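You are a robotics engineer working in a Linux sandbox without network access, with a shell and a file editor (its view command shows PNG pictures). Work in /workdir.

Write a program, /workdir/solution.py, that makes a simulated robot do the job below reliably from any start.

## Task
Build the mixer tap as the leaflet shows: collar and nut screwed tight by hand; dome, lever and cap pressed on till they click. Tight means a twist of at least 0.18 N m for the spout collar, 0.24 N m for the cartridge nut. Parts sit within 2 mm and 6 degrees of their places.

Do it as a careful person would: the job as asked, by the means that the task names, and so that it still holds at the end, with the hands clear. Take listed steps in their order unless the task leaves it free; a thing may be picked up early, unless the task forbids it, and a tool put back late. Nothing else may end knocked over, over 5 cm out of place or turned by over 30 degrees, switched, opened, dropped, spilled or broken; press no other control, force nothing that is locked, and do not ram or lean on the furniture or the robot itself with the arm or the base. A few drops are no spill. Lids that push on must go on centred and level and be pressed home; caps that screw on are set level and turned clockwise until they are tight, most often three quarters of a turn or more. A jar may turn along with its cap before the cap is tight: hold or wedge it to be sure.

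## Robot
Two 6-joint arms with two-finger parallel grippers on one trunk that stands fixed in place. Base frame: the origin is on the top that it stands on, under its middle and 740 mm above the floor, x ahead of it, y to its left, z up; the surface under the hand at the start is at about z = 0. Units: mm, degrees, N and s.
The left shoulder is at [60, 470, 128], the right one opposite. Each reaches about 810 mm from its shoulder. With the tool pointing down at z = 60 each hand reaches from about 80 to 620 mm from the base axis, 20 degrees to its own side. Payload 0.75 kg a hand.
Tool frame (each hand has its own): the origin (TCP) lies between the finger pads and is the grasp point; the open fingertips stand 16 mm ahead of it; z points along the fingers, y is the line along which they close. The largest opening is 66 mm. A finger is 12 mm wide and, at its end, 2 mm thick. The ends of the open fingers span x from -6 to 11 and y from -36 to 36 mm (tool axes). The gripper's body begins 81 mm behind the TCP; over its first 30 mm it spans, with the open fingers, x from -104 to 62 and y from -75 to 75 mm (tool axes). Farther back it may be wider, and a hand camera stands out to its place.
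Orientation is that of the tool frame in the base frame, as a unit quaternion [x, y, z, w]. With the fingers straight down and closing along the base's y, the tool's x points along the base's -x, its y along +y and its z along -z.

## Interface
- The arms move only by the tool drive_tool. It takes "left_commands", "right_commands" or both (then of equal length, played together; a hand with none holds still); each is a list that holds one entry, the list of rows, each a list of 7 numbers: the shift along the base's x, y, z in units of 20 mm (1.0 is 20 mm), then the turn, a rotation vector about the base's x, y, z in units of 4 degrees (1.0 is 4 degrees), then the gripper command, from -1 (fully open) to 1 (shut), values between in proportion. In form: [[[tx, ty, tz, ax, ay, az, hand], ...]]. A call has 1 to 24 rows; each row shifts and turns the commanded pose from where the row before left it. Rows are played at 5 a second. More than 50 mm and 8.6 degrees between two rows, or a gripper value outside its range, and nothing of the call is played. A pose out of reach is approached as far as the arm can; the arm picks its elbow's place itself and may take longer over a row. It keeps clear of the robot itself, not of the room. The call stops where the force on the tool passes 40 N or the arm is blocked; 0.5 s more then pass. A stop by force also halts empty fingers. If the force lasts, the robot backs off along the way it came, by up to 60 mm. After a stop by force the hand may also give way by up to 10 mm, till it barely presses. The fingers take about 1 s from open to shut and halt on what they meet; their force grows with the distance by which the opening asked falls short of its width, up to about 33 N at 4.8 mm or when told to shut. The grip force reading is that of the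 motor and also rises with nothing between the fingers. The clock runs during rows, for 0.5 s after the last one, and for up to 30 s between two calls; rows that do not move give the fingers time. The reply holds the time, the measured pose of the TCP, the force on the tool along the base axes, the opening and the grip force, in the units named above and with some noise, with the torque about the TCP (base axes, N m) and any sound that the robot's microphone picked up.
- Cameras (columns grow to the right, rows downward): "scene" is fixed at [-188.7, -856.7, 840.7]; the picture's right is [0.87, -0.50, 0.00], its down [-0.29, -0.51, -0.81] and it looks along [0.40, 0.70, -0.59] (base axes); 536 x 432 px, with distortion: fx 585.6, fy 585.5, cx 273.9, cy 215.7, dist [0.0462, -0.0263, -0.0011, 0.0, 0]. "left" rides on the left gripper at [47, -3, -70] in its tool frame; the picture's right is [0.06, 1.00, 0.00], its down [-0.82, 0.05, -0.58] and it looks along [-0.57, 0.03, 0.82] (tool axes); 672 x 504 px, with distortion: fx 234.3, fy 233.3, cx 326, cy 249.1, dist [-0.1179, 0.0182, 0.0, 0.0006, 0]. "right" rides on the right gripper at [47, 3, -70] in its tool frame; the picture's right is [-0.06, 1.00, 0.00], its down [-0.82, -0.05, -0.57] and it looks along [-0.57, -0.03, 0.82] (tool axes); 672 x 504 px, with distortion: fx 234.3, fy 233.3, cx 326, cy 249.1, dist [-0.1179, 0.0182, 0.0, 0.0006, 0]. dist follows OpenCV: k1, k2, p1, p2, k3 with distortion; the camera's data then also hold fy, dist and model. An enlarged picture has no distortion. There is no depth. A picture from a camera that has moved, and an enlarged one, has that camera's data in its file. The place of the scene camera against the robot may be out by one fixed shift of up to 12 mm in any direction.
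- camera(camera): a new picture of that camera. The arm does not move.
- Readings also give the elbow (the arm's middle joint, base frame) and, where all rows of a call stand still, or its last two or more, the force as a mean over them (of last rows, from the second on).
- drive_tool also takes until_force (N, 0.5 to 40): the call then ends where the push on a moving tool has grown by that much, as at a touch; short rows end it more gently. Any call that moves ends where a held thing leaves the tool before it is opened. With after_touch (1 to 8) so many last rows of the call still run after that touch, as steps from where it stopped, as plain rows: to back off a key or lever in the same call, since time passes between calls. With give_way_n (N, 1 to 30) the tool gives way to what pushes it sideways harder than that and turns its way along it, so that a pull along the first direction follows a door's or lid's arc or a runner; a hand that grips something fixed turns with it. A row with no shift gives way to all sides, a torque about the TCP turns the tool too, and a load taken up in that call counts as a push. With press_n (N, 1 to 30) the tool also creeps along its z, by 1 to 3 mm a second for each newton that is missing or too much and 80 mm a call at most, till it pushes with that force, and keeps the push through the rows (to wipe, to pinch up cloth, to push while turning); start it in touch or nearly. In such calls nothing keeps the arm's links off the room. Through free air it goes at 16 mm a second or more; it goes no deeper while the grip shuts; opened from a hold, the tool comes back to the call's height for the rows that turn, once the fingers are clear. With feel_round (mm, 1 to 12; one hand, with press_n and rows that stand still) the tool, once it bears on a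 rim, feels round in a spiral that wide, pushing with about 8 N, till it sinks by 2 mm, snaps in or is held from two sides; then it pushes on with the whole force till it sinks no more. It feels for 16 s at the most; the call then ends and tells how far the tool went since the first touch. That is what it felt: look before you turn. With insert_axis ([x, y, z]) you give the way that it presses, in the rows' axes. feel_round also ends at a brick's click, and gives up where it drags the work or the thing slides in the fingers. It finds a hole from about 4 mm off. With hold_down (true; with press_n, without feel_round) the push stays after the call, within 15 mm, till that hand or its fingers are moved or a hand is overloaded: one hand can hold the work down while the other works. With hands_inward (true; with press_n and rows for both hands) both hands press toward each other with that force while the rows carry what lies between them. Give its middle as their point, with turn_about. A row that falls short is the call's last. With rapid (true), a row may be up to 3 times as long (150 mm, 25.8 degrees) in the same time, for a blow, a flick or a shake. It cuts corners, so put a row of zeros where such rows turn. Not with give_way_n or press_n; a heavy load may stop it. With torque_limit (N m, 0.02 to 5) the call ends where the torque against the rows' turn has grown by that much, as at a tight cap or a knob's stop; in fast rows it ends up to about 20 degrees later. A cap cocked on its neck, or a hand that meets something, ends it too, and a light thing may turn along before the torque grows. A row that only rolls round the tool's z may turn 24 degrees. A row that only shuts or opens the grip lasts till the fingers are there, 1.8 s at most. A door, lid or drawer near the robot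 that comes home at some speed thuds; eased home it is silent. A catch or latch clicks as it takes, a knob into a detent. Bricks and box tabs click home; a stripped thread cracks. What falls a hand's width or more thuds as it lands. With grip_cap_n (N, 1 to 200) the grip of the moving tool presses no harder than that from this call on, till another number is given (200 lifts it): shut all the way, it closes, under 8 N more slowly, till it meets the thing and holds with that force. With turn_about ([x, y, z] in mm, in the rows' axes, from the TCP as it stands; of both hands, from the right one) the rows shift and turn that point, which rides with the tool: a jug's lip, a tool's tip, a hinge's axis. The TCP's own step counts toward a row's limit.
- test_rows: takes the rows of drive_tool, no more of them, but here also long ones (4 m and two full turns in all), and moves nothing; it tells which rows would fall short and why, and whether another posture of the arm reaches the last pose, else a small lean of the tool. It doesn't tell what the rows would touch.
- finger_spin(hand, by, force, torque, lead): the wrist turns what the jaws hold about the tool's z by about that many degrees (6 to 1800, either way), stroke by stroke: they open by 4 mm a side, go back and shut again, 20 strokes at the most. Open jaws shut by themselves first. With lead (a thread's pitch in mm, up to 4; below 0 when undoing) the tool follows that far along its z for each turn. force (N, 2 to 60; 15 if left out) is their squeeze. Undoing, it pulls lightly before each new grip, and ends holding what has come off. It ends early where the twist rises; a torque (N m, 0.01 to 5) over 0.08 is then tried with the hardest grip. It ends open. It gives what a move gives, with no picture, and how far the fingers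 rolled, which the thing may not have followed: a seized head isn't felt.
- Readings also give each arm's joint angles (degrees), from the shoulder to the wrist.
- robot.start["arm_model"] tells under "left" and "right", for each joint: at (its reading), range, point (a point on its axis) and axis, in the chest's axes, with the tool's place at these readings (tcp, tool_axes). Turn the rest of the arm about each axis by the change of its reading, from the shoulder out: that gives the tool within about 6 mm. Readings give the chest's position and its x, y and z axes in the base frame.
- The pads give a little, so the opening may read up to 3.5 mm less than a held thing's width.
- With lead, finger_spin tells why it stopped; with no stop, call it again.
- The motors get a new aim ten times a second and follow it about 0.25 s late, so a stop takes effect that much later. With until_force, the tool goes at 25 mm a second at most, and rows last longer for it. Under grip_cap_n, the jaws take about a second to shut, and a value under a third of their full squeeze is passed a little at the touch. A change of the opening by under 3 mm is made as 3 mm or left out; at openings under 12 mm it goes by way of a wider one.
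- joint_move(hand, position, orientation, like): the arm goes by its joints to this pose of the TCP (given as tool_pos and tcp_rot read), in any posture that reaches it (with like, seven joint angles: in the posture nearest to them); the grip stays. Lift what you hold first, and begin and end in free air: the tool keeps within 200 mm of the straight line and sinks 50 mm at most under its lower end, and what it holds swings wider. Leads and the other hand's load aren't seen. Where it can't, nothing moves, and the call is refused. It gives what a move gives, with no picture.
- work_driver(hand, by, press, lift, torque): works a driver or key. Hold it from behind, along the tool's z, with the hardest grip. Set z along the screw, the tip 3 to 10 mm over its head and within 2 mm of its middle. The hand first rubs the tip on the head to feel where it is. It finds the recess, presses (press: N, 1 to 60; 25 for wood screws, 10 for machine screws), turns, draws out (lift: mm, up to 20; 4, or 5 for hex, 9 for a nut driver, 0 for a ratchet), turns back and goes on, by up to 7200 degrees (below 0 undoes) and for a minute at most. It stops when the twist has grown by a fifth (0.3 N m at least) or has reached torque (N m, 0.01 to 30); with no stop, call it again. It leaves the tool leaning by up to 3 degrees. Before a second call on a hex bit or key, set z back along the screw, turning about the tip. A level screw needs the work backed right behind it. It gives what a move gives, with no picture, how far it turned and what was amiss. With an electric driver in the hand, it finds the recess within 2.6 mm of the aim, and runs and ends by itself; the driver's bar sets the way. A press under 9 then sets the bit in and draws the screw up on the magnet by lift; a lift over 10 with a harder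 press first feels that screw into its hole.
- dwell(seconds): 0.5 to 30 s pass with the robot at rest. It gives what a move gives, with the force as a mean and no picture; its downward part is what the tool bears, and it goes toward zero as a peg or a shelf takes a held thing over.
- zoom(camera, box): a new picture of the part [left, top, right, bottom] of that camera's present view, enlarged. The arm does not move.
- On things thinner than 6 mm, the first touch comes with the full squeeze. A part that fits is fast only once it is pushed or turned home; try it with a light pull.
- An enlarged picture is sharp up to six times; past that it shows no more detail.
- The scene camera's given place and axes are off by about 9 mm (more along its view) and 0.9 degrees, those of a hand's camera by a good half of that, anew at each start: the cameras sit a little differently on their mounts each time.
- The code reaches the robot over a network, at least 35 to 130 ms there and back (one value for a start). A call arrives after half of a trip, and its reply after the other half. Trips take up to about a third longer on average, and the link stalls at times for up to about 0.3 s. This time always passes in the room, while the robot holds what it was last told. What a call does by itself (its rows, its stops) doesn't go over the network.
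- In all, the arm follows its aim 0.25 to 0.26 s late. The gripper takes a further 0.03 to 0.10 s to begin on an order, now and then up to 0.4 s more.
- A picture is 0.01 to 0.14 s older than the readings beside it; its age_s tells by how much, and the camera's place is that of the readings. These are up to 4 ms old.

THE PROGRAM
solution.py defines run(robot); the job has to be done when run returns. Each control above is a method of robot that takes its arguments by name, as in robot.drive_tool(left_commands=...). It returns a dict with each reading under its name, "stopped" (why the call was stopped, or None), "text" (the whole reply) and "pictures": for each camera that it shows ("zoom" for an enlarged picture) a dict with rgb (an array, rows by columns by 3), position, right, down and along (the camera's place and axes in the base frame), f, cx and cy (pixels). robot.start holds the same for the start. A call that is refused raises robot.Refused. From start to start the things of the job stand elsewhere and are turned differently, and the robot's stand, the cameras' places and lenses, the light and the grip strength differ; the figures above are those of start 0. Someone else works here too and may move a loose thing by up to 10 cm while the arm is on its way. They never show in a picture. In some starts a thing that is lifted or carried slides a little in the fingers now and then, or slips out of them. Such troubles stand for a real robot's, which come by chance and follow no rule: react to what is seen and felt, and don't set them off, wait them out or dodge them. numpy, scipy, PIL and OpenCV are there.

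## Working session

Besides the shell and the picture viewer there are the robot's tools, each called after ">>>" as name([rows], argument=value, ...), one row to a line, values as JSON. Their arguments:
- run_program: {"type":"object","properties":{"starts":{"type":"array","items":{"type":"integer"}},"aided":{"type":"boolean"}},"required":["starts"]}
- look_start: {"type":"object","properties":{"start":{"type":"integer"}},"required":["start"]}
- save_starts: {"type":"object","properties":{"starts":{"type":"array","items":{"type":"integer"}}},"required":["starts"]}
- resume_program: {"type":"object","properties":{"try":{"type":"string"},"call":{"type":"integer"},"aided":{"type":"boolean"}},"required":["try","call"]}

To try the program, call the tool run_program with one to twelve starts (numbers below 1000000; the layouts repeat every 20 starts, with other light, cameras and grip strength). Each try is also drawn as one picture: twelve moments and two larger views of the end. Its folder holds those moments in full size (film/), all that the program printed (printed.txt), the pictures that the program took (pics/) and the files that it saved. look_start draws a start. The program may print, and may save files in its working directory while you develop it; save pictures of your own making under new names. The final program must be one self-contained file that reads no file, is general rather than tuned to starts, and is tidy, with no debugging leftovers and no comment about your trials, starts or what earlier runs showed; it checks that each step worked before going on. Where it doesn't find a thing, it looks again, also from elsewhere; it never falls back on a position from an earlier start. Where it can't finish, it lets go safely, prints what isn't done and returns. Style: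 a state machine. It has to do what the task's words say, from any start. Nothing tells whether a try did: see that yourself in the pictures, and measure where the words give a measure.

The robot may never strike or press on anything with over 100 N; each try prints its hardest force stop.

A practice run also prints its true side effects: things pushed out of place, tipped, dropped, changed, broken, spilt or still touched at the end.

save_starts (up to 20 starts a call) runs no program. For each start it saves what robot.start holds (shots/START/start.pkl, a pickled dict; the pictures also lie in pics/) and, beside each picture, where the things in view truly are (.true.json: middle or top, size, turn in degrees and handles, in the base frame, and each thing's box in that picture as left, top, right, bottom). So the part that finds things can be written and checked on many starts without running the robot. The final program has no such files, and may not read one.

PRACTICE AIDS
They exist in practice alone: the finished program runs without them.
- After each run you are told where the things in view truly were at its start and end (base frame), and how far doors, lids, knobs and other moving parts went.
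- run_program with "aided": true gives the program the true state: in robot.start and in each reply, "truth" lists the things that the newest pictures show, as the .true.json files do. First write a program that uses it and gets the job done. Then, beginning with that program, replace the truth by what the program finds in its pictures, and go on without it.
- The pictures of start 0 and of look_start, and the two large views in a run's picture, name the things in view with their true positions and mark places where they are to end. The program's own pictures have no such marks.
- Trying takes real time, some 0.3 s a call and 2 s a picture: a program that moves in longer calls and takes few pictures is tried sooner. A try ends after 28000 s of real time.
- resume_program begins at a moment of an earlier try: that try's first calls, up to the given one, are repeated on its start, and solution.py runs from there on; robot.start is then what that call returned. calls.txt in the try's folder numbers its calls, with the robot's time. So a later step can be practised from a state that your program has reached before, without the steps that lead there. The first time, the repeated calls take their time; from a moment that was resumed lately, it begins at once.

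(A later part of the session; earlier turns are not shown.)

```bash
cd /workdir; cat src/a_base.py src/d_room.py src/z_dev.py; cat ofl.py; cat exp/drops.py exp/full.py
```

```text
"""Builds the mixer tap with two soft arms, by sight.

All places are in the tap's frame: the origin is on the table under the column's axis, z is up,
the red and blue dots lie toward -x and the red one toward +y. Units are mm and degrees.
"""
import cv2
import numpy as np
from numpy.lib.stride_tricks import sliding_window_view
from scipy.ndimage import gaussian_filter1d, maximum_filter1d
from scipy.stats import theilslopes

X, Y, Z = np.eye(3)


class Setback(Exception):
    """A step did not work out; the state machine decides how to go on."""


class Stopped(Setback):
    """A move was cut short by a force or a torque."""


# ---------------------------------------------------------------- poses

def unit(v):
    v = np.asarray(v, float)
    return v / (np.linalg.norm(v, axis=-1, keepdims=True) + 1e-12)


def size(v):
    return float(np.linalg.norm(v))


def wrap(angle):
    return (angle + 180.0) % 360.0 - 180.0


def heading(v):
    return float(np.degrees(np.arctan2(v[1], v[0])))


def along(angle):
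    return np.array([np.cos(np.radians(angle)), np.sin(np.radians(angle)), 0.0])


def between(a, b):
    return float(np.degrees(np.arccos(np.clip(unit(a) @ unit(b), -1, 1))))


def tilt(T):
    return between(T[:3, 2], Z)


def rot(vector):
    return cv2.Rodrigues(np.radians(np.asarray(vector, float)))[0]


def rotvec(R):
    skew = np.array([R[2, 1] - R[1, 2], R[0, 2] - R[2, 0], R[1, 0] - R[0, 1]]) / 2
    if np.trace(R) < -0.99:
        return np.degrees(cv2.Rodrigues(np.ascontiguousarray(R))[0].ravel())
    return unit(skew) * np.degrees(np.arctan2(size(skew), (np.trace(R) - 1) / 2))


def squared_up(M):
    u, _, vt = np.linalg.svd(M)
    return u @ vt


def quaternion_matrix(quaternion):
    v, w = np.array(quaternion[:3], float), quaternion[3]
    return rot(unit(v) * 2 * np.degrees(np.arctan2(size(v), w)))


def pose(place=(0, 0, 0), R=np.eye(3)):
    T = np.eye(4)
    T[:3, :3], T[:3, 3] = R, place
    return T


def inverse(T):
    return pose(-T[:3, :3].T @ T[:3, 3], T[:3, :3].T)


def carry(T, points):
    return np.asarray(points, float) @ T[:3, :3].T + T[:3, 3]


def gap(goal, now):
    """The shift and the turn that take one pose to another."""
    return np.r_[goal[:3, 3] - now[:3, 3], rotvec(goal[:3, :3] @ now[:3, :3].T)]


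def moved(T, step):
    return pose(T[:3, 3] + step[:3], rot(step[3:]) @ T[:3, :3])


def shifted(T, shift):
    return pose(T[:3, 3] + shift, T[:3, :3])


def raised(T, height):
    return shifted(T, height * Z)


def turned(T, vector, about):
    R = rot(vector)
    return pose(about + R @ (T[:3, 3] - about), R @ T[:3, :3])


def hand_axes(yaw, lean):
    """Tool axes with level jaws, the fingers leaning from straight down toward the heading yaw."""
    return rot(yaw * Z) @ rot(-lean * Y) @ np.diag([-1.0, 1.0, -1.0])


def solve(A, b, prior):
    """Least squares, with each unknown drawn toward zero by its prior weight."""
    return np.linalg.solve(A.T @ A + np.diag(np.square(prior) * np.ones(A.shape[1])), A.T @ b)


def linearised(function, x):
    """A function's values at x, and their slopes."""
    now = function(x)
    return now, np.stack([(function(x + 1e-3 * e) - now) * 1e3 for e in np.eye(len(x))], 1)


def descend(misses, prior, softness):
    """Finds the unknowns that make the misses small; misses beyond the softness count for less."""
    x = np.zeros(len(prior))
    for soft in softness:
        now, slopes = linearised(misses, x)
        weight = 1 / np.sqrt(1 + (now / soft) ** 2)
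        x = solve(slopes * weight[:, None], (slopes @ x - now) * weight, prior)
    return x


# ---------------------------------------------------------------- pictures

class View:
    """One picture, with its camera's lens and best known pose."""

    def __init__(self, picture, T):
        self.rgb = np.ascontiguousarray(picture["rgb"])
        self.grey = cv2.cvtColor(self.rgb, cv2.COLOR_RGB2GRAY).astype(np.float32)
        self.tones = np.log(self.rgb.astype(np.float32) + 30)
        self.f = np.array([picture["f"], picture.get("fy", picture["f"])])
        self.c = np.array([picture["cx"], picture["cy"]]) - 0.5
        self.dist = np.array(picture.get("dist", np.zeros(5)), float)
        self.T = T
        self.free = np.ones(self.grey.shape, np.uint8)
        self.arm, self.q, self.screens = None, None, []

    @property
    def eye(self):
        return self.T[:3, 3]

    def _bend(self, x, y):
        k1, k2, p1, p2, k3 = self.dist
        r2 = x * x + y * y
        return (1 + r2 * (k1 + r2 * (k2 + r2 * k3)),
                2 * p1 * x * y + p2 * (r2 + 2 * x * x), p1 * (r2 + 2 * y * y) + 2 * p2 * x * y)

    def pixels(self, points, T=None):
        T = self.T if T is None else T
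        P = (np.asarray(points, float) - T[:3, 3]) @ T[:3, :3]
        depth = np.maximum(P[..., 2], 0.2 * np.hypot(P[..., 0], P[..., 1]) + 1e-6)
        x, y = P[..., 0] / depth, P[..., 1] / depth
        gain, dx, dy = self._bend(x, y)
        return np.stack([x * gain + dx, y * gain + dy], -1) * self.f + self.c

    def rays(self, pixels):
        seen = (np.asarray(pixels, float) - self.c) / self.f
        x, y = seen[..., 0], seen[..., 1]
        for _ in range(25):
            gain, dx, dy = self._bend(x, y)
            x, y = (seen[..., 0] - dx) / gain, (seen[..., 1] - dy) / gain
        return unit(np.stack([x, y, np.ones_like(x)], -1) @ self.T[:3, :3].T)

    def on_level(self, pixels, height):
        rays = self.rays(pixels)
        return self.eye + rays * ((height - self.eye[2]) / rays[..., 2])[..., None]

    def read(self, image, pixels, how=cv2.INTER_LINEAR):
        uv = np.asarray(pixels, np.float32)
        grid = uv if uv.ndim == 3 else uv.reshape(1, -1, 2)
        out = cv2.remap(image, np.ascontiguousarray(grid), None, how)
        return out.reshape(uv.shape[:-1] + image.shape[2:])

    def shows(self, pixels):
        """Whether these pixels lie in the picture and clear of the fingers."""
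        return self.read(self.free, pixels, cv2.INTER_NEAREST) > 0


def level_grid(x0, x1, y0, y1, height, step):
    x, y = np.meshgrid(np.arange(x0, x1 + 1e-6, step), np.arange(y0, y1 + 1e-6, step), indexing="ij")
    return np.stack([x, y, np.full_like(x, height)], -1)


def blur(image, sigma):
    return cv2.GaussianBlur(np.asarray(image, np.float32), (0, 0), sigma)


def summit(score):
    """Where a score map peaks, to a fraction of a cell; None if that is on its border."""
    i, j = np.unravel_index(score.argmax(), score.shape)
    if not (0 < i < score.shape[0] - 1 and 0 < j < score.shape[1] - 1):
        return None
    row, column = score[i - 1:i + 2, j], score[i, j - 1:j + 2]
    return np.array([i, j]) + [(s[0] - s[2]) / (2 * (s[0] - 2 * s[1] + s[2]) - 1e-9) for s in (row, column)]


# ---------------------------------------------------------------- keeping clear of things

OPEN = 66.0
BOARD_TOP = 12.0
BOARD_HALF = np.array([160.0, 400.0])
COLUMN_TOP = 163.0


class Solid:
    """A box or a cylinder along its own z."""

    def __init__(self, T, half, is_round):
        self.T, self.half, self.is_round = T, np.array(half, float), is_round

    def placed(self, T):
        return Solid(T @ self.T, self.half, self.is_round)

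    def distance(self, points):
        p = np.abs((points - self.T[:3, 3]) @ self.T[:3, :3])
        if self.is_round:
            p = np.stack([np.hypot(p[..., 0], p[..., 1]), p[..., 2]], -1)
        p = p - self.half
        return np.linalg.norm(np.maximum(p, 0), axis=-1) + np.minimum(p.max(-1), 0)

    def lines(self, eye):
        """The ends of the edges: a box's twelve, or a cylinder's sides from an eye and chords of its top."""
        if self.is_round:
            seen = carry(inverse(self.T), eye)
            angle = np.degrees(np.arccos(min(1.0, self.half[0] / size(seen[:2]))))
            ends = [[self.half[0] * along(heading(seen) + side * angle) + end * self.half[1] * Z for end in (-1, 1)]
                    for side in (-1, 1)]
            ends += [[self.half[0] * along(a + b) + self.half[1] * Z for b in (0, 18)] for a in range(0, 360, 18)]
        else:
            ends = [[np.roll([end, a, b], k) * self.half for end in (-1, 1)]
                    for k in range(3) for a in (-1, 1) for b in (-1, 1)]
        return carry(self.T, ends)

    def skin(self, step=12.0):
        """Points spread over the surface."""
        spans = [np.linspace(-h, h, int(2 * h / step) + 2) for h in self.half]
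        if self.is_round:
            angles = np.linspace(0, 360, int(6.3 * self.half[0] / step) + 6, endpoint=False)
            points = [self.half[0] * along(a) + z * Z for a in angles for z in spans[1]]
        else:
            points = np.stack(np.meshgrid(*spans), -1).reshape(-1, 3)
            points = points[(np.abs(points) == self.half).any(1)]
        return carry(self.T, points)


def box(low, high):
    return Solid(pose(np.add(low, high) / 2), np.subtract(high, low) / 2, False)


def drum(radius, bottom, top):
    return Solid(pose((bottom + top) / 2 * Z), [radius, (top - bottom) / 2], True)


def upright_to(axis):
    """The least turn that takes z to this axis."""
    return rot(unit(np.cross(Z, axis) + 1e-9 * X) * between(Z, axis))


def rod(radius, a, b):
    run = np.subtract(b, a)
    return Solid(pose(np.add(a, b) / 2, upright_to(run)), [radius, size(run) / 2], True)


def clearance(points, solids):
    return min((solid.distance(points).min() for solid in solids), default=np.inf)


def finger_section(z, opening):
    """A finger's span in x and y of the tool, at a depth z."""
    back = np.minimum(17.0 - z, 62.0)
    return (-1.5 - 0.39 * back, 8.5 + 0.35 * back,
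            opening / 2 + 0.08 * back, opening / 2 + 3.0 + 0.40 * back)


HAND_BODY = [box([-30, -75, -125], [30, 75, -81]), box([35, -12, -95], [62, 12, -62]),
             box([-104, -28, -150], [-30, 28, -90]), box([-30, -35, -230], [30, 35, -125])]
BODY_POINTS = np.concatenate([solid.skin(22.0) for solid in HAND_BODY])


def hand_points(opening):
    points = []
    for z in (17, 9, 0, -10, -20, -32, -45, -62):
        x0, x1, y0, y1 = finger_section(z, opening)
        points += [[x, side * y, z] for x in (x0, (x0 + x1) / 2, x1) for y in (y0, y1) for side in (-1, 1)]
    return np.vstack([points, BODY_POINTS])


def clear_of_fingers(view, tool, opening, margin):
    """The mask of the pixels that the camera's own hand does not cover."""
    height, width = view.grey.shape
    pixels = np.stack(np.meshgrid(np.arange(1.5, width, 4), np.arange(1.5, height, 4)), -1)
    rays, eye = view.rays(pixels) @ tool[:3, :3], carry(inverse(tool), view.eye)
    covered = rays[..., 2] < 0.16
    for z in np.arange(17.0 + margin, eye[2] + 4, -1.5):
        x, y = np.moveaxis(eye[:2] + rays[..., :2] * (z - eye[2]) / np.maximum(rays[..., 2:], 0.16), -1, 0)
        x0, x1, y0, y1 = finger_section(min(z, 17.0), opening)
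        covered |= (x > x0 - margin) & (x < x1 + margin) & (np.abs(y) > y0 - margin) & (np.abs(y) < y1 + margin)
    free = cv2.resize((~covered).astype(np.uint8), (width, height), interpolation=cv2.INTER_NEAREST)
    return cv2.erode(free, np.ones((5, 5)), borderValue=0)


# ================================================================ development only
import pickle, time, traceback, os, collections
np.set_printoptions(precision=2, suppress=True, linewidth=170)
LOG = open('log.txt', 'w')
def say(*a):
    print(*a, file=LOG, flush=True)
class Rec:
    def __init__(s, robot):
        s._r = robot; s.start = robot.start; s.Refused = robot.Refused; s.log = [('start', {}, s._lite(robot.start))]; s.n0 = 0
    def _lite(s, r):
        r = dict(r); r['pictures'] = {k: {a: b for a, b in p.items() if a != 'rgb'} for k, p in r.get('pictures', {}).items()}; return r
    def __getattr__(s, n):
        def f(**kw):
            r = getattr(s._r, n)(**kw); s.log.append((n, kw, s._lite(r)))
            t = [l for l in r['text'].split('\n') if l and not l.startswith(('left', 'right', 'chest', 'time_s', 'taken', 'truth'))]
            if t and n not in ('camera', 'zoom'): say('   #', s.n0 + len(s.log) - 1, n, ' | '.join(t)[:300])
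            return r
        return f
VIEWS = {}
_old_view = Arm._view
def _new_view(self, picture):
    v = _old_view(self, picture); VIEWS[len(self.rig.robot.log) - 1] = dict(T=v.T, q=v.q, hand=self.hand, tool=v.T @ inverse(self.mount), opening=float(self.reads('opening')), held=self.held, white=self.white); return v
Arm._view = _new_view
NAMES = {'lower slide ring': 'slide ring', 'upper slide ring': 'slide ring', 'spout': 'tap spout', 'collar': 'spout collar', 'cartridge': 'tap cartridge', 'nut': 'cartridge nut', 'dome': 'dome cover', 'lever': 'tap lever', 'cap': 'lever cap'}
def truth(rig, name):
    for n, kw, r in rig.robot.log[::-1]:
        t = [t for t in r.get('truth') or [] if t['name'] == name]
        if t: return t
def say_part(job, T):
    rig, p = job.rig, job.part; ts, b = truth(rig, NAMES[p.name]), truth(rig, 'tap body'); x = ''
    if ts and b:
        R = rot((b[0]['yaw'] + 90) * Z); c = carry(T, p.shape.middle - {'cartridge': 2.35}.get(p.name, 0) * Z); f = lambda t: R.T @ (np.array(t['centre']) - [*b[0]['centre'][:2], 0]) - c
        t = min(ts, key=lambda t: size(f(t))); x = f"truth d {f(t).round(1)} tilt {t['tilt']} yaw {wrap(t['yaw'] - b[0]['yaw'] - 90 * (p.name == 'cartridge'))}"
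    say('   part', T[:3, 3], 'tilt', round(tilt(T), 1), 'yaw', round(heading(T[:3, 0]), 1), x, 'open', job.arm.reads('opening'))
def lag(arm):
    return arm.chain.joints(arm.aim, arm.q) - arm.q
T0 = time.time(); RESUME = None; STOP = lambda job, state: False
def say_state(job, state):
    rig = job.rig; n = rig.robot.n0 + len(rig.robot.log) - 1
    say('STATE', state.__name__, job.part.name, job.arm.hand, 'call', n, 't', rig.reading['time_s'], 'real', round(time.time() - T0))
    if state.__name__ not in ('choose', 'fasten', 'survey'): checkpoint(job, state, n)
    if STOP(job, state): raise KeyboardInterrupt
def checkpoint(job, state, n):
    rig = job.rig
    if not os.path.exists('ck_start.pkl'): pickle.dump((rig.start, rig.slab.image, rig.slab.known), open('ck_start.pkl', 'wb'))
    CK[n, state.__name__] = pickle.dumps(dict(solids={k: [(s.T, s.half, s.is_round) for s in v] for k, v in rig.solids.items()}, snaps=rig.snaps,
             arms=[{k: v for k, v in a.__dict__.items() if k not in ('rig', 'chain')} for a in rig.arms],
             parts=[{k: v for k, v in p.__dict__.items() if k in ('T', 'mounted', 'done', 'fastened', 'wound', 'fallen', 'leads')} for p in rig.parts], reading=rig.robot._lite(rig.reading),
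             job={k: v for k, v in job.__dict__.items() if k not in ('rig', 'arm', 'part', 'ruled_out') and not callable(v)}, arm=rig.arms.index(job.arm), part=rig.parts.index(job.part)))
    pickle.dump(CK, open('ck.pkl', 'wb'))
CK = {}
def restore(robot, run, n, name=None):
    cks = pickle.load(open(f'/workdir/runs/{run}/ck.pkl', 'rb')); key = [k for k in cks if k[0] == n and name in (None, k[1])][0]; d = pickle.loads(cks[key])
    now = robot.start; robot.start, *slab = pickle.load(open(f'/workdir/runs/{run}/ck_start.pkl', 'rb')); job = Job(robot); rig = job.rig; robot.n0 = n
    rig.reading = now if 'left_tool_pos' in now else d['reading']; rig.snaps = d['snaps']
    rig.slab.image, rig.slab.known = slab; rig.solids = {k: [Solid(*s) for s in v] for k, v in d['solids'].items()}
    for a, s in zip(rig.arms, d['arms']): a.__dict__.update(s)
    for p, s in zip(rig.parts, d['parts']): p.__dict__.update(s)
    job.__dict__.update(d['job']); job.arm, job.part = rig.arms[d['arm']], rig.parts[d['part']]
    return job, getattr(job, key[1])
def main(job, state): job.run(state)
def run(robot):
    robot = Rec(robot)
    if RESUME: job, state = restore(robot, *RESUME)
    else: job = Job(robot); state = job.survey
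    try: main(job, state)
    except KeyboardInterrupt: pass
    except Exception: print(traceback.format_exc()[-400:]); say(traceback.format_exc())
    finally:
        pickle.dump(robot.log, open('log.pkl', 'wb')); pickle.dump(dict(views=VIEWS), open('state.pkl', 'wb')); say('real', round(time.time() - T0), 'cpu', round(time.process_time()))
"""dev: offline job from a checkpoint: job,state=load(run, call, name)"""
import os,sys,glob
os.chdir('/tmp')
for f in sorted(glob.glob('/workdir/src/*.py')): exec(compile(open(f).read(),f,'exec'))
os.chdir('/workdir'); say=print
class Stub:
    class Refused(Exception): pass
    start={}; log=[]
def load(run,n,name=None):
    return restore(Stub(),run,n,name)
_RUNS={}
def view(run,i,job=None):
    """the picture of call i of a whole (not resumed) run"""
    if run not in _RUNS:
        d='/workdir/runs/'+run; log=pickle.load(open(d+'/log.pkl','rb')); S=pickle.load(open(d+'/state.pkl','rb'))['views']
        files=sorted(glob.glob(d+'/pics/*.png'),key=lambda f:int(os.path.basename(f).split('_')[0])); pics=[(j,k,p) for j,(n,kw,r) in enumerate(log) for k,p in r['pictures'].items()]; M={}
        for kind in ('left','right','zoom'):
            fs=[f for f in files if f.endswith(f'_{kind}.png')]; ps=[x for x in pics if x[1]==kind]
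            for f,(j,k,p) in zip(fs[::-1],ps[::-1]):
                if j in S: M[j]=(f,p,S[j])
        _RUNS[run]=M,log
    f,p,st=_RUNS[run][0][i]; p=dict(p); p['rgb']=cv2.imread(f)[:,:,::-1].copy(); v=View(p,st['T']); v.file,v.tool,v.q,v.st=f,st['tool'],st['q'],st
    v.free=clear_of_fingers(v,st['tool'],st['opening'],1.0)
    if job: v.arm=next(a for a in job.rig.arms if a.hand==st['hand'])
    return v
def calls(run,a,b):
    view(run,min(pickle.load(open(f'/workdir/runs/{run}/state.pkl','rb'))['views'])) if run not in _RUNS else 0
    return [i for i in sorted(_RUNS[run][0]) if a<i<=b]
def draw(v,shape,T,screens=(),name=None):
    im=v.rgb[:,:,::-1].copy()
    for u in v.pixels(visible_edges(shape,T,v,list(screens))[0]): cv2.circle(im,tuple(np.round(u).astype(int)),1,(0,255,0),-1)
    if name: cv2.imwrite(name,im)
    return im
MOST_STEPS = 26
DROP = [None]
_play = Arm.play
def play(self, steps):
    k = DROP[0]
    if k is None or len(steps) < 6: return _play(self, steps)
    k = min(k, len(steps) - 2); DROP[0] = None
    rows = [[*(s / ROW_UNITS).tolist(), 1 if i < k else -1] for i, s in enumerate(steps[:k + 2])]
    for s in steps[:k + 2]: self.aim = moved(self.aim, s)
    self.rig.call('drive_tool', **{self.hand + '_commands': [rows]}); self.set_jaws(0, 4); self.sure_of_aim = False
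    raise Stopped(f'dropped in row {k}')
Arm.play = play
def main(job, state):
    rig = job.rig; rng = np.random.default_rng(int(abs(rig.start['left_tool_pos'][0] * 977 + rig.start['right_tool_pos'][1] * 131)))
    W = {'spout': 3.5, 'cap': 3, 'lever': 2, 'cartridge': 2, 'collar': 1.2, 'lower slide ring': 1, 'nut': 1.2, 'dome': 1}
    names = [str(n) for n in rng.choice(list(W), 3, False, np.array(list(W.values())) / sum(W.values()))]
    job.survey(); job.scan()
    bring = Job.bring
    for name in names:
        part = next(p for p in rig.parts if p.name == name); first = [True]; result = ['FAILED']
        job.part, job.steps, job.setbacks, job.searches, job.entries = part, 0, 0, 1, 0
        def choose():
            if part.T is None: raise Setback('it was not found')
            return job.examine
        def bring_():
            if first[0]:
                first[0] = False; DROP[0] = int(rng.integers(7, 19))
                if setting_turn(job.arm, part, job.arm.held)[0] == np.inf: first[0] = True; DROP[0] = None
            return bring(job)
        bring_.__name__ = 'bring'
        def insert():
            result[0] = 'ok'; t = truth(rig, NAMES[name])
            if t and max(t, key=lambda x: x['centre'][2])['tilt'] > 20: result[0] = 'WRONG WAY UP'
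            return give_up
        def give_up():
            try:
                if job.arm.held is not None and holds(job.arm, part):
                    if name == names[-1]: return None
                    job.lay_down()
            except Setback as e:
                say('giveup failed', e); job.arm.let_go(OPEN)
            part.fallen = False
            return None
        job.choose, job.bring, job.insert, job.give_up = choose, bring_, insert, give_up
        import io, contextlib
        with contextlib.redirect_stdout(io.StringIO()): job.run(job.choose)
        print(name, result[0], job.steps); say('RESULT', name, result[0], job.steps)
MOST_STEPS = 42
```

```bash
cd /workdir; cat src/e_arm.py
```

```text
# ---------------------------------------------------------------- one arm

ROW_UNITS = np.array([20.0, 20.0, 20.0, 4.0, 4.0, 4.0])
STIFFNESS = np.array([1.07, 4.5, 5.4, 1.0, 1.8, 0.2])       # N m a degree
DROOP = np.array([0.0, 0.217, 0.25, 1.0, 1.54, 0.0])        # degrees for each N m of the arm's own weight
FRICTION = np.array([0.18, 0.62, 0.30, 0.08, 0.20, 0.17])   # degrees that a moving joint trails by
SAG = np.array([0.0, -0.1, 0.17, 0.0, 0.0, 0.0])            # degrees beyond what the arm's weight explains
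PAD = np.array([3.3, 0.0, 12.0])                            # the middle of the grip, in the tool's frame
DETOURS = [(14, (0, 0)), (6, (0, 0)), (6, (5, 0)), (6, (-5, 0)), (6, (0, 5)), (6, (0, -5)), (1.5, (0, 0))]
WORK_PLACE = np.array([370.0, -30.0, 0.0])                  # in the base frame: where to look first


class Rig:
    """The robot with its newest readings, and the things round it."""

    def __init__(self, robot):
        self.robot, self.start, self.reading = robot, robot.start, robot.start
        self.parts = leaflet_parts()
        self.slab = Slab()
        self.snaps = 0
        self.solids = {"table": [box([-900, -900, -100], [900, 900, 0])]}
        self.arms = [Arm(self, "left"), Arm(self, "right")]

    def call(self, name, **arguments):
        try:
            reply = getattr(self.robot, name)(**arguments)
        except self.robot.Refused as refusal:
            raise Setback(f"{name} was refused: {refusal}")
        if "left_tool_pos" in reply:
            self.reading = reply
        self.snaps += "snap" in reply["text"]
        return reply

    def note(self, part, T):
        """Records where a part is, or with None that this isn't known."""
        part.T = T
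        self.solids[part.name] = [] if T is None else part.solids()

    def tap_solids(self):
        names = ["slab", "column"] + [part.name for part in self.parts if part.mounted]
        return [solid for name in names for solid in self.solids[name]]

    def tap_moved(self, change):
        """Keeps the frame on the tap: change takes the old coordinates to the new ones."""
        fixed = {"slab", "column"} | {part.name for part in self.parts if part.mounted}
        for arm in self.arms:
            arm.base = change @ arm.base
        for name in set(self.solids) - fixed:
            self.solids[name] = [solid.placed(change) for solid in self.solids[name]]
        for part in self.parts:
            if part.T is not None and not part.mounted:
                part.T = change @ part.T

    def obstacles(self, skip=()):
        return [solid for name, solids in self.solids.items() if name not in skip for solid in solids]


def eased(count):
    """Shares of a way, one a row, that start and end gently."""
    return (1 - np.cos(np.linspace(0, np.pi, max(2, int(np.ceil(1.4 * count)) + 1) + 1)[1:])) / 2


class Arm:
    """Moves a hand to true poses: it knows the errors of its readings, and how its joints give."""

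    def __init__(self, rig, hand):
        self.rig, self.hand, self.chain = rig, hand, Chain(rig.start, hand)
        self.given_mount = inverse(self.chain.tool(self.q)) @ camera_pose(rig.start["pictures"][hand])
        self.mount, self.offsets, self.base = self.given_mount, np.zeros(6), pose(-WORK_PLACE)
        self.sightings, self.white = [], 0.0
        self.aim, self.sure_of_aim = None, False
        self.way = np.zeros(6)
        self.jaws = OPEN
        self.cargo = np.zeros((0, 3))
        self.held = None

    # what the arm knows of itself

    def reads(self, name):
        return np.array(self.rig.reading[f"{self.hand}_{name}"], float)

    @property
    def other(self):
        return next(arm for arm in self.rig.arms if arm is not self)

    @property
    def q(self):
        q = self.reads("joint angles")[JOINTS]
        T, slopes = self.chain.slopes(q)
        return q + solve(slopes[:3], self.reads("tool_pos") - T[:3, 3], 3.0)

    @property
    def tool(self):
        return self.tool_at(self.q)

    @property
    def shoulder(self):
        return carry(self.base, self.chain.points[1])

    def tool_at(self, q):
        return self.base @ self.chain.tool(q + self.offsets)

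    def slopes(self, q, point=np.zeros(3)):
        slopes = self.chain.slopes(q + self.offsets, point)[1]
        return np.vstack([self.base[:3, :3] @ slopes[:3], self.base[:3, :3] @ slopes[3:]])

    def posture(self, T, near=None):
        """The joint angles for a true pose; None unless the arm reaches it with ease."""
        T = inverse(self.base) @ T
        if not 220 < self.chain.stretch(T) < REACH - 2:
            return None
        if near is None:
            near = np.array([-heading(T[:3, 3] - 200 * T[:3, 2] - self.chain.points[1]), 15, 80, 0, 60, 0])
        q = self.chain.joints(T, near + self.offsets)
        if q is None:
            return None
        q = wrap(q + [0, 0, 0, 180, -2 * q[4], 180] if q[4] < 0 else q) - self.offsets
        inside = (q > self.chain.limits[:, 0] + 6).all() and (q < self.chain.limits[:, 1] - 6).all()
        at_ease = q[4] > 18 and abs(q[3]) < 115 and self.chain.stretch(self.chain.tool(q)) < REACH + 5
        return q if inside and at_ease else None

    def calibrate(self):
        """Fits the joints' offsets, the arm's stand and the camera's mount to the slab's sightings."""
        def parts(x):
            return x[:6], moved(pose(-WORK_PLACE), x[6:12]), moved(self.given_mount, x[12:])

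        def misses(x):
            offsets, base, mount = parts(x)
            errors = [base @ self.chain.tool(q + offsets) @ mount @ inverse(seen) for q, seen in self.sightings]
            return np.ravel([np.r_[carry(E, SLAB_TOP * Z) - SLAB_TOP * Z, 4 * rotvec(E[:3, :3])] for E in errors]) / 0.2

        spread = np.array([2, 2, 2, 3, 3, 3, 200, 200, 5, 0.5, 0.5, 30, 8, 8, 8, 0.5, 0.5, 0.5])
        x = descend(misses, 1 / spread, (np.inf, np.inf, 10, 4, 4))
        self.offsets, self.base, self.mount = parts(x)
        return np.median(np.abs(misses(x))) * 0.2

    def solids(self):
        """The room that this arm takes up."""
        T, points, _ = self.chain.frames(self.q + self.offsets)
        points = carry(self.base, points)
        hand = HAND_BODY + [box([-28, -60, -81], [32, 60, -30]), box([-15, -48, -30], [22, 48, 18])]
        return ([solid.placed(self.base @ T) for solid in hand]
                + [rod(45, points[a], points[b]) for a, b in ((0, 1), (1, 2), (2, 4))])

    def outline(self, q, opening=None):
        """Points on the hand, on what it carries and on the forearm."""
        T, points, _ = self.chain.frames(q + self.offsets)
        forearm = points[2] + np.outer(np.linspace(0, 1, 6), points[4] - points[2])
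        hand = np.vstack([hand_points(self.jaws if opening is None else opening), self.cargo])
        return carry(self.base, np.vstack([carry(T, hand)] + [forearm + 30 * d for d in (X, -X, Y, -Y, -Z)]))

    # moving

    def take_command(self):
        """Sets the commanded pose to a known one, in free air."""
        place, turn = self.reads("tool_pos") + 12 * Z, self.reads("tcp_rot")
        self.rig.call("joint_move", hand=self.hand, position=place.tolist(), orientation=turn.tolist(),
                      like=self.reads("joint angles").tolist())
        self.aim, self.sure_of_aim = pose(place, quaternion_matrix(turn)), True

    def give(self, q, point, force):
        """How far each joint yields when a point of the tool exerts a force."""
        return np.degrees(self.slopes(q, point)[:3]).T @ force / 1000 / STIFFNESS

    def command(self, q):
        """The joint angles to ask for, so that the joints come to rest at q."""
        return q - self.chain.weight(q) * DROOP + SAG + FRICTION * self.way

    def play(self, steps):
        """Plays changes of the commanded pose, one a row. After a stop that pose is only roughly known."""
        grip = 1 - 2 * self.jaws / OPEN
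        rows = [[*(step / ROW_UNITS).tolist(), grip] for step in steps]
        for step in steps:
            self.aim = moved(self.aim, step)
        for first in range(0, len(rows), 24):
            reply = self.rig.call("drive_tool", **{self.hand + "_commands": [rows[first:first + 24]]})
            if reply["stopped"]:
                self.way = np.zeros(6)
                self.aim, self.sure_of_aim = self.chain.tool(self.command(self.q)), False
                raise Stopped(f"the {self.hand} arm stopped: {reply['stopped']}")

    def send(self, commands, rest=0, wait=0):
        """Plays commanded joint angles, one a row, with still rows before and after."""
        steps, aim = [np.zeros(6)] * wait, self.aim
        for command in commands:
            step = gap(self.chain.tool(command), aim)
            pieces = int(max(size(step[:3]) / 48, size(step[3:]) / 8.4)) + 1
            steps, aim = steps + [step / pieces] * pieces, moved(aim, step)
        self.play(steps + [np.zeros(6)] * rest)

    def nudge(self, shift, rows=2, rest=1):
        """Shifts the commanded pose without turning it, which the arm follows most closely."""
        step = np.r_[self.base[:3, :3].T @ shift, 0, 0, 0] / rows
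        self.play([step] * rows + [np.zeros(6)] * rest)

    def follow(self, postures, rest=2, pushes=None, point=PAD, wait=0):
        """Goes through these joint angles, one a row, making up for sag and friction.

        pushes holds, for each row, the force with which a point of the tool is to press down.
        """
        before, commands = self.q, []
        for q, push in zip(postures, np.zeros(len(postures)) if pushes is None else pushes):
            give = self.give(q, point, -push * Z)
            self.way = np.where(np.abs(give) > 0.02, np.sign(give), self.way)
            self.way, before = np.where(np.abs(q - before) > 0.004, np.sign(q - before), self.way), q
            commands.append(self.command(q) + give)
        self.send(commands, rest, wait)

    def postures(self, poses):
        """The joint angles for each of a run of poses that begins where the tool is."""
        found = [self.q]
        for T in poses:
            found.append(self.posture(T, found[-1]))
            if found[-1] is None:
                raise Setback(f"the {self.hand} arm can't reach along its way")
        return found[1:]

    def glide(self, goal, step=8.0, rest=2):
        """Goes straight to a pose, by about step mm a row."""
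        start = self.tool
        way = gap(goal, start)
        shares = eased(max(size(way[:3]), 4 * size(way[3:])) / step)
        self.follow(self.postures(moved(start, share * way) for share in shares), rest)

    def _lifted(self, q, height):
        """A posture this much higher, drawn in toward the shoulder as far as needed."""
        T = raised(self.tool_at(q), height)
        inward = unit((self.shoulder - T[:3, 3]) * [1, 1, 0])
        postures = (self.posture(shifted(T, back * inward), q) for back in range(0, int(height) + 1, 15))
        return next((found for found in postures if found is not None), None)

    def _leg(self, a, b, step):
        """The joint angles between two postures: along a straight way if the arm can keep to one."""
        way = gap(self.tool_at(b), self.tool_at(a))
        shares = eased(max(size(way[:3]), 5 * size(way[3:]), 4 * np.abs(b - a).max()) / step)
        plain = [a + share * (b - a) for share in shares]
        straight = [self.posture(moved(self.tool_at(a), share * way), q) for share, q in zip(shares, plain)]
        return straight if all(p is not None and np.abs(p - q).max() < 25 for p, q in zip(straight, plain)) else plain

    def route(self, goal, margin=14.0, swings=(0, 0)):
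        """The legs of a way to a posture that keeps clear of everything; None if there is none.

        The way rises from its start and sinks to its end, swung aside there by swings about the shoulder.
        """
        solids, ends = self.rig.obstacles() + self.other.solids(), (self.q, goal)
        tight = np.array([[solid.distance(points).min() - 2.5 for solid in solids] for points in map(self.outline, ends)])
        places = np.array([self.tool_at(q)[:3, 3] for q in ends])

        def is_clear(a, b):
            for q in self._leg(a, b, 16):
                away = np.linalg.norm((self.tool_at(q)[:3, 3] - places)[:, :2], axis=1, keepdims=True)
                points, needs = self.outline(q), np.minimum((tight + away / 6).min(0), margin)
                if any(solid.distance(points).min() < need for solid, need in zip(solids, needs)):
                    return False
            return True

        for level in (-np.inf, places[:, 2].max(), 130, 180, 230, 280, 330):
            corners = [self._lifted(q + swing * np.eye(6)[0], level - z) if level > z + 5 else q
                       for q, z, swing in zip(ends, places[:, 2], swings)]
            if all(corner is not None for corner in corners):
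                corners = [ends[0], *corners, goal]
                legs = [(a, b) for a, b in zip(corners, corners[1:]) if a is not b]
                if all(is_clear(a, b) for a, b in legs):
                    return legs
        return None

    def travel(self, goal, step=34.0, rest=2):
        if not self.sure_of_aim:
            self.take_command()
        legs = None if goal is None else next(filter(None, (self.route(goal, *how) for how in DETOURS)), None)
        if legs is None:
            raise Setback(f"the {self.hand} arm finds no free way")
        self.follow([q for a, b in legs for q in self._leg(a, b, step)], rest)

    def come_down(self, goal, point, within, drop=12.0, tries=5):
        """Brings a point of the tool down onto its place in shrinking steps, so that no joint turns back.

        It may miss by within along the arm, and by twice that to the side, where the arm gives easily.
        """
        place = carry(goal, point)
        q = self.posture(goal, self.q)
        if q is None:
            raise Setback(f"the {self.hand} arm can't reach its place")
        slopes = self.slopes(q, point)
        side = unit(slopes[:3, 0])
        side *= np.sign(np.linalg.solve(slopes, np.r_[-Z, 0, 0, 0])[0] + 1e-9)
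        self.glide(shifted(goal, (drop + 5) * Z - 4 * side), 6, rest=0)
        self.glide(shifted(goal, (drop - 2) * Z - 2.5 * side), 6, rest=1)
        for attempt in range(tries):
            miss = place - carry(self.tool, point)
            if attempt:
                self.nudge(miss + (drop + 12) * Z - 8 * side, rest=0)
                self.nudge(-14 * Z + 5.5 * side, rows=3)
                miss = place - carry(self.tool, point)
            for _ in range(7):
                if miss[2] > -0.8:
                    break
                share = 0.6 if miss[2] < -4 else 0.9
                self.nudge(miss - (1 - share) * (miss[2] * Z + max(0, miss @ side) * side))
                miss = place - carry(self.tool, point)
                say('        miss', miss, 'side', round(miss @ side, 2))
            if size((miss - miss @ side * side / 2)[:2]) < within and abs(miss[2]) < 2:
                return True
        return False

    def wiggle(self, point):
        """Rolls the wrist to and fro while a point of the tool bears on something; tells whether it slid down."""
        height = carry(self.tool, point)[2]
        for angle in (3.5, 7):
            self.play([np.r_[0, 0, 0, share * angle * self.aim[:3, 2]] for share in (0.5, 0.5, -1, -0.5, -0.5, 1, 0)])
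            say('        wiggle', carry(self.tool, point), self.reads('contact_force'))
            if carry(self.tool, point)[2] < height - 1:
                return True
        return False

    def sink(self, point, goal, force=3.0, within=np.inf):
        """Lowers a point of the tool to a place, keeping it right above it, or till it bears with about that force.

        Where it sticks more than within above the place, it is eased on with a twist.
        """
        load, lead = self.reads("contact_force")[2], 0.0
        while lead < 30:
            miss = goal - carry(self.tool, point)
            if miss[2] > -0.8:
                break
            step, aside = np.clip(-miss[2] / 2, 3.0, 8.0), miss * [1, 1, 0]
            self.nudge(0.7 * aside * (size(aside) > 1) - step * Z)
            left, push = carry(self.tool, point)[2] - goal[2], self.reads("contact_force")[2] - load
            gain = -miss[2] - left
            lead = max(0, lead + step - gain)
            say('        sink', carry(self.tool, point), round(lead, 1), self.reads('contact_force'))
            if lead > 4 and push > (force if gain < 0.7 else 2 * force + 1) and (left < within or not self.wiggle(point)):
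                break

    def hold(self, part, T):
        """Records where a part is in the hand."""
        self.held = inverse(self.tool) @ T
        self.cargo = carry(self.held, part.shape.skin)

    def let_go(self, opening):
        self.held, self.cargo = None, np.zeros((0, 3))
        self.set_jaws(opening)

    def set_jaws(self, opening, rest=2):
        self.jaws = opening
        self.send([], rest)

    # seeing

    def _view(self, picture):
        q = self.chain.joints(camera_pose(picture) @ inverse(self.given_mount), self.q)
        view = View(picture, self.tool_at(q) @ self.mount)
        view.q, view.arm, view.screens = q, self, self.other.solids()
        view.free = clear_of_fingers(view, self.tool_at(q), float(self.reads("opening")), 1.0)
        return view

    def picture(self):
        return self._view(self.rig.call("camera", camera=self.hand)["pictures"][self.hand])

    def close_up(self, points):
        """An enlarged picture of these points."""
        lens = View(self.rig.start["pictures"][self.hand], self.tool @ self.mount)
        pixels, full = lens.pixels(points), np.array(lens.grey.shape[::-1])
        extent = full * np.clip(((pixels.max(0) - pixels.min(0)) / full).max(), 1 / 6, 1)
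        corner = np.clip((pixels.max(0) + pixels.min(0) - extent) / 2, 0, full - extent)
        frame = np.r_[corner, corner + extent].astype(int).tolist()
        return self._view(self.rig.call("zoom", camera=self.hand, box=frame)["pictures"]["zoom"])

    def facing(self, target, distance, yaw, lean, roll=0.0, aside=12.0):
        """The tool's pose that has a target in clear view, just past the fingertips."""
        R = hand_axes(yaw, lean) @ rot(roll * Z)
        return pose(target - R @ (self.mount[:3, 3] + distance * rot(-aside * Y) @ Z), R)
```

```bash
cd /workdir; export OMP_NUM_THREADS=1 OPENBLAS_NUM_THREADS=1; cat t52.py; python t52.py 034 035 2>&1 | cut -c1-150; cat t50.py; ls runs | tail -30; df -h /workdir | tail -1
```

```text
"""truth of the dropped part after each test drop"""
import pickle,re,glob,sys,numpy as np
NAMES = {'lower slide ring': 'slide ring', 'upper slide ring': 'slide ring', 'spout': 'tap spout', 'collar': 'spout collar', 'cartridge': 'tap cartridge', 'nut': 'cartridge nut', 'dome': 'dome cover', 'lever': 'tap lever', 'cap': 'lever cap'}
for d in sorted(sum((glob.glob(f'runs/{r}_*') for r in sys.argv[1:]),[])):
    try: log=pickle.load(open(d+'/log.pkl','rb'))
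    except Exception: continue
    t=open(d+'/log.txt').read()
    for m in re.finditer(r'SETBACK (.*?) bring dropped in row (\d+)\n(?:.*\n)*?STATE (\w+) .*?call (\d+).*\n(?:.*\n)*?STATE (\w+) .*?call (\d+)',t):
        n=int(m[6]); seen=[x for _,_,r in log[n:n+40] for x in r.get('truth') or []]; b=[x for x in seen if x['name']=='tap body'][0]
        p=[x for x in seen if x['name']==NAMES[m[1]]]; res=re.search(r'RESULT '+m[1]+' (.*)',t)
        print(d[5:],m[1],'row',m[2],m[5],n,p and ((np.array(p[0]['centre'])-[*b['centre'][:2],0]).tolist(),'tilt',p[0]['tilt'],'yaw',p[0]['yaw']),res and res[1])
034_start200 cap row 14 scan 70 ([36.0, -127.0, 20.0], 'tilt', 41, 'yaw', 63.0) FAILED 22
034_start200 dome row 9 scan 198 ([139.0, -187.0, 22.0], 'tilt', 0, 'yaw', -95.0) ok 19
034_start200 lever row 10 scan 266 ([26.0, -136.0, 26.0], 'tilt', 14, 'yaw', -47.0) ok 12
034_start201 spout row 11 scan 72 ([26.0, 224.0, 32.0], 'tilt', 90, 'yaw', -169.0) FAILED 22
034_start201 lever row 7 scan 213 ([47.0, -218.0, 23.0], 'tilt', 22, 'yaw', -101.0) ok 12
034_start201 cap row 7 scan 284 ([-32.0, -196.0, 19.0], 'tilt', 0, 'yaw', -89.0) ok 12
035_start202 collar row 17 scan 71 ([-183.0, 214.0, 13.0], 'tilt', 14, 'yaw', -32.0) ok 12
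035_start202 lever row 14 scan 142 ([100.0, -182.0, 27.0], 'tilt', 90, 'yaw', -99.0) FAILED 28
035_start202 nut row 7 scan 261 ([49.0, -198.0, 23.0], 'tilt', 0, 'yaw', 130.0) ok 18
035_start203 cap row 15 scan 70 ([93.0, -158.0, 19.0], 'tilt', 180, 'yaw', -168.0) ok 16
035_start203 collar row 18 scan 161 ([-72.0, 131.0, 19.0], 'tilt', 0, 'yaw', -75.0) ok 12
035_start203 lever row 12 scan 234 ([-6.0, -103.0, 27.0], 'tilt', 90, 'yaw', -174.0) FAILED 28
035_start205 dome row 8 scan 70 ([21.0, -126.0, 22.0], 'tilt', 0, 'yaw', -81.0) FAILED 28
035_start205 cartridge row 18 scan 199 ([176.0, -84.0, 17.0], 'tilt', 90, 'yaw', 163.0) ok 12
035_start205 collar row 16 scan 322 ([-200.0, 108.0, 7.0], 'tilt', 0, 'yaw', -61.0) ok 20
035_start206 cartridge row 8 scan 70 ([-36.0, -141.0, 42.0], 'tilt', 73, 'yaw', -152.0) ok 16
035_start206 spout row 18 scan 164 ([-31.0, 180.0, 32.0], 'tilt', 90, 'yaw', -164.0) FAILED 28
035_start206 cap row 9 scan 314 ([-26.0, -233.0, 19.0], 'tilt', 180, 'yaw', 84.0) ok 16
035_start208 nut row 17 scan 70 ([-638.0, -1362.0, -719.0], 'tilt', 90, 'yaw', -73.0) FAILED 28
035_start208 lever row 9 scan 247 ([15.0, -122.0, 31.0], 'tilt', 166, 'yaw', 111.0) WRONG WAY UP 22
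035_start208 collar row 16 scan 381 ([-199.0, 232.0, 26.0], 'tilt', 90, 'yaw', -40.0) WRONG WAY UP 12
035_start209 cartridge row 12 scan 70 ([92.0, -230.0, 38.0], 'tilt', 75, 'yaw', 61.0) ok 12
035_start209 nut row 7 scan 142 ([142.0, -55.0, 23.0], 'tilt', 0, 'yaw', -33.0) ok 12
035_start209 spout row 11 scan 211 ([0.0, 228.0, 32.0], 'tilt', 90, 'yaw', -31.0) ok 26
035_start210 dome row 11 scan 70 ([117.0, -23.0, 22.0], 'tilt', 0, 'yaw', -96.0) ok 12
035_start210 cartridge row 9 scan 134 ([28.0, -103.0, 30.0], 'tilt', 90, 'yaw', 102.0) FAILED 28
035_start210 collar row 11 scan 229 ([-148.0, 215.0, 19.0], 'tilt', 0, 'yaw', -28.0) ok 12
035_start212 cap row 14 scan 70 ([-41.0, -270.0, 20.0], 'tilt', 41, 'yaw', -87.0) ok 12
035_start212 lever row 18 inspect 139 ([-48.0, -71.0, 61.0], 'tilt', 175, 'yaw', 98.0) FAILED 28
035_start212 nut row 15 scan 270 ([124.0, -79.0, 23.0], 'tilt', 0, 'yaw', -16.0) ok 18
035_start214 cartridge row 13 scan 69 ([111.0, 92.0, 54.0], 'tilt', 10, 'yaw', -95.0) ok 12
035_start214 dome row 12 scan 134 ([91.0, -142.0, 22.0], 'tilt', 0, 'yaw', -126.0) ok 12
035_start214 cap row 17 inspect 197 ([-51.0, -457.0, 7.0], 'tilt', 180, 'yaw', -31.0) FAILED 28
import resource
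rss=lambda t: print(t,resource.getrusage(0).ru_maxrss//1024,'MB',round(time.process_time(),1),flush=True)
exec(open('ofl.py').read()); rss('import')
run='034_start200'
job,st=load(run,94,'scan'); rig=job.rig; rss('load')
views=[view(run,i,job) for i in calls(run,94,115)]; rss('views')
for v in views: v.screens=[]
taken=rig.tap_solids()+rig.solids['leaflet']
S=Search(views, rig.solids["board"][0], (-360, 405, -540, 540), taken); rss('search'); print(len(S.tiles),sum(len(t[1])>1 for t in S.tiles))
import cProfile,pstats
pr=cProfile.Profile(); pr.enable(); S.find(rig.parts[0],taken,25,.5); rss('ring'); S.find(rig.parts[-1],taken,180,.5); rss('cap'); pr.disable(); pstats.Stats(pr).sort_stats('cumtime').print_stats(22)
032_start116
032_start117
032_start118
032_start128
033_start200
033_start201
033_start202
033_start203
033_start206
033_start209
033_start210
033_start212
033_start214
033_start215
033_start216
033_start219
034_start200
034_start201
035_start200
035_start202
035_start203
035_start205
035_start206
035_start208
035_start209
035_start210
035_start212
035_start214
035_start216
035_start219
/dev/vda        252G  6.4G   75G   8% /
```

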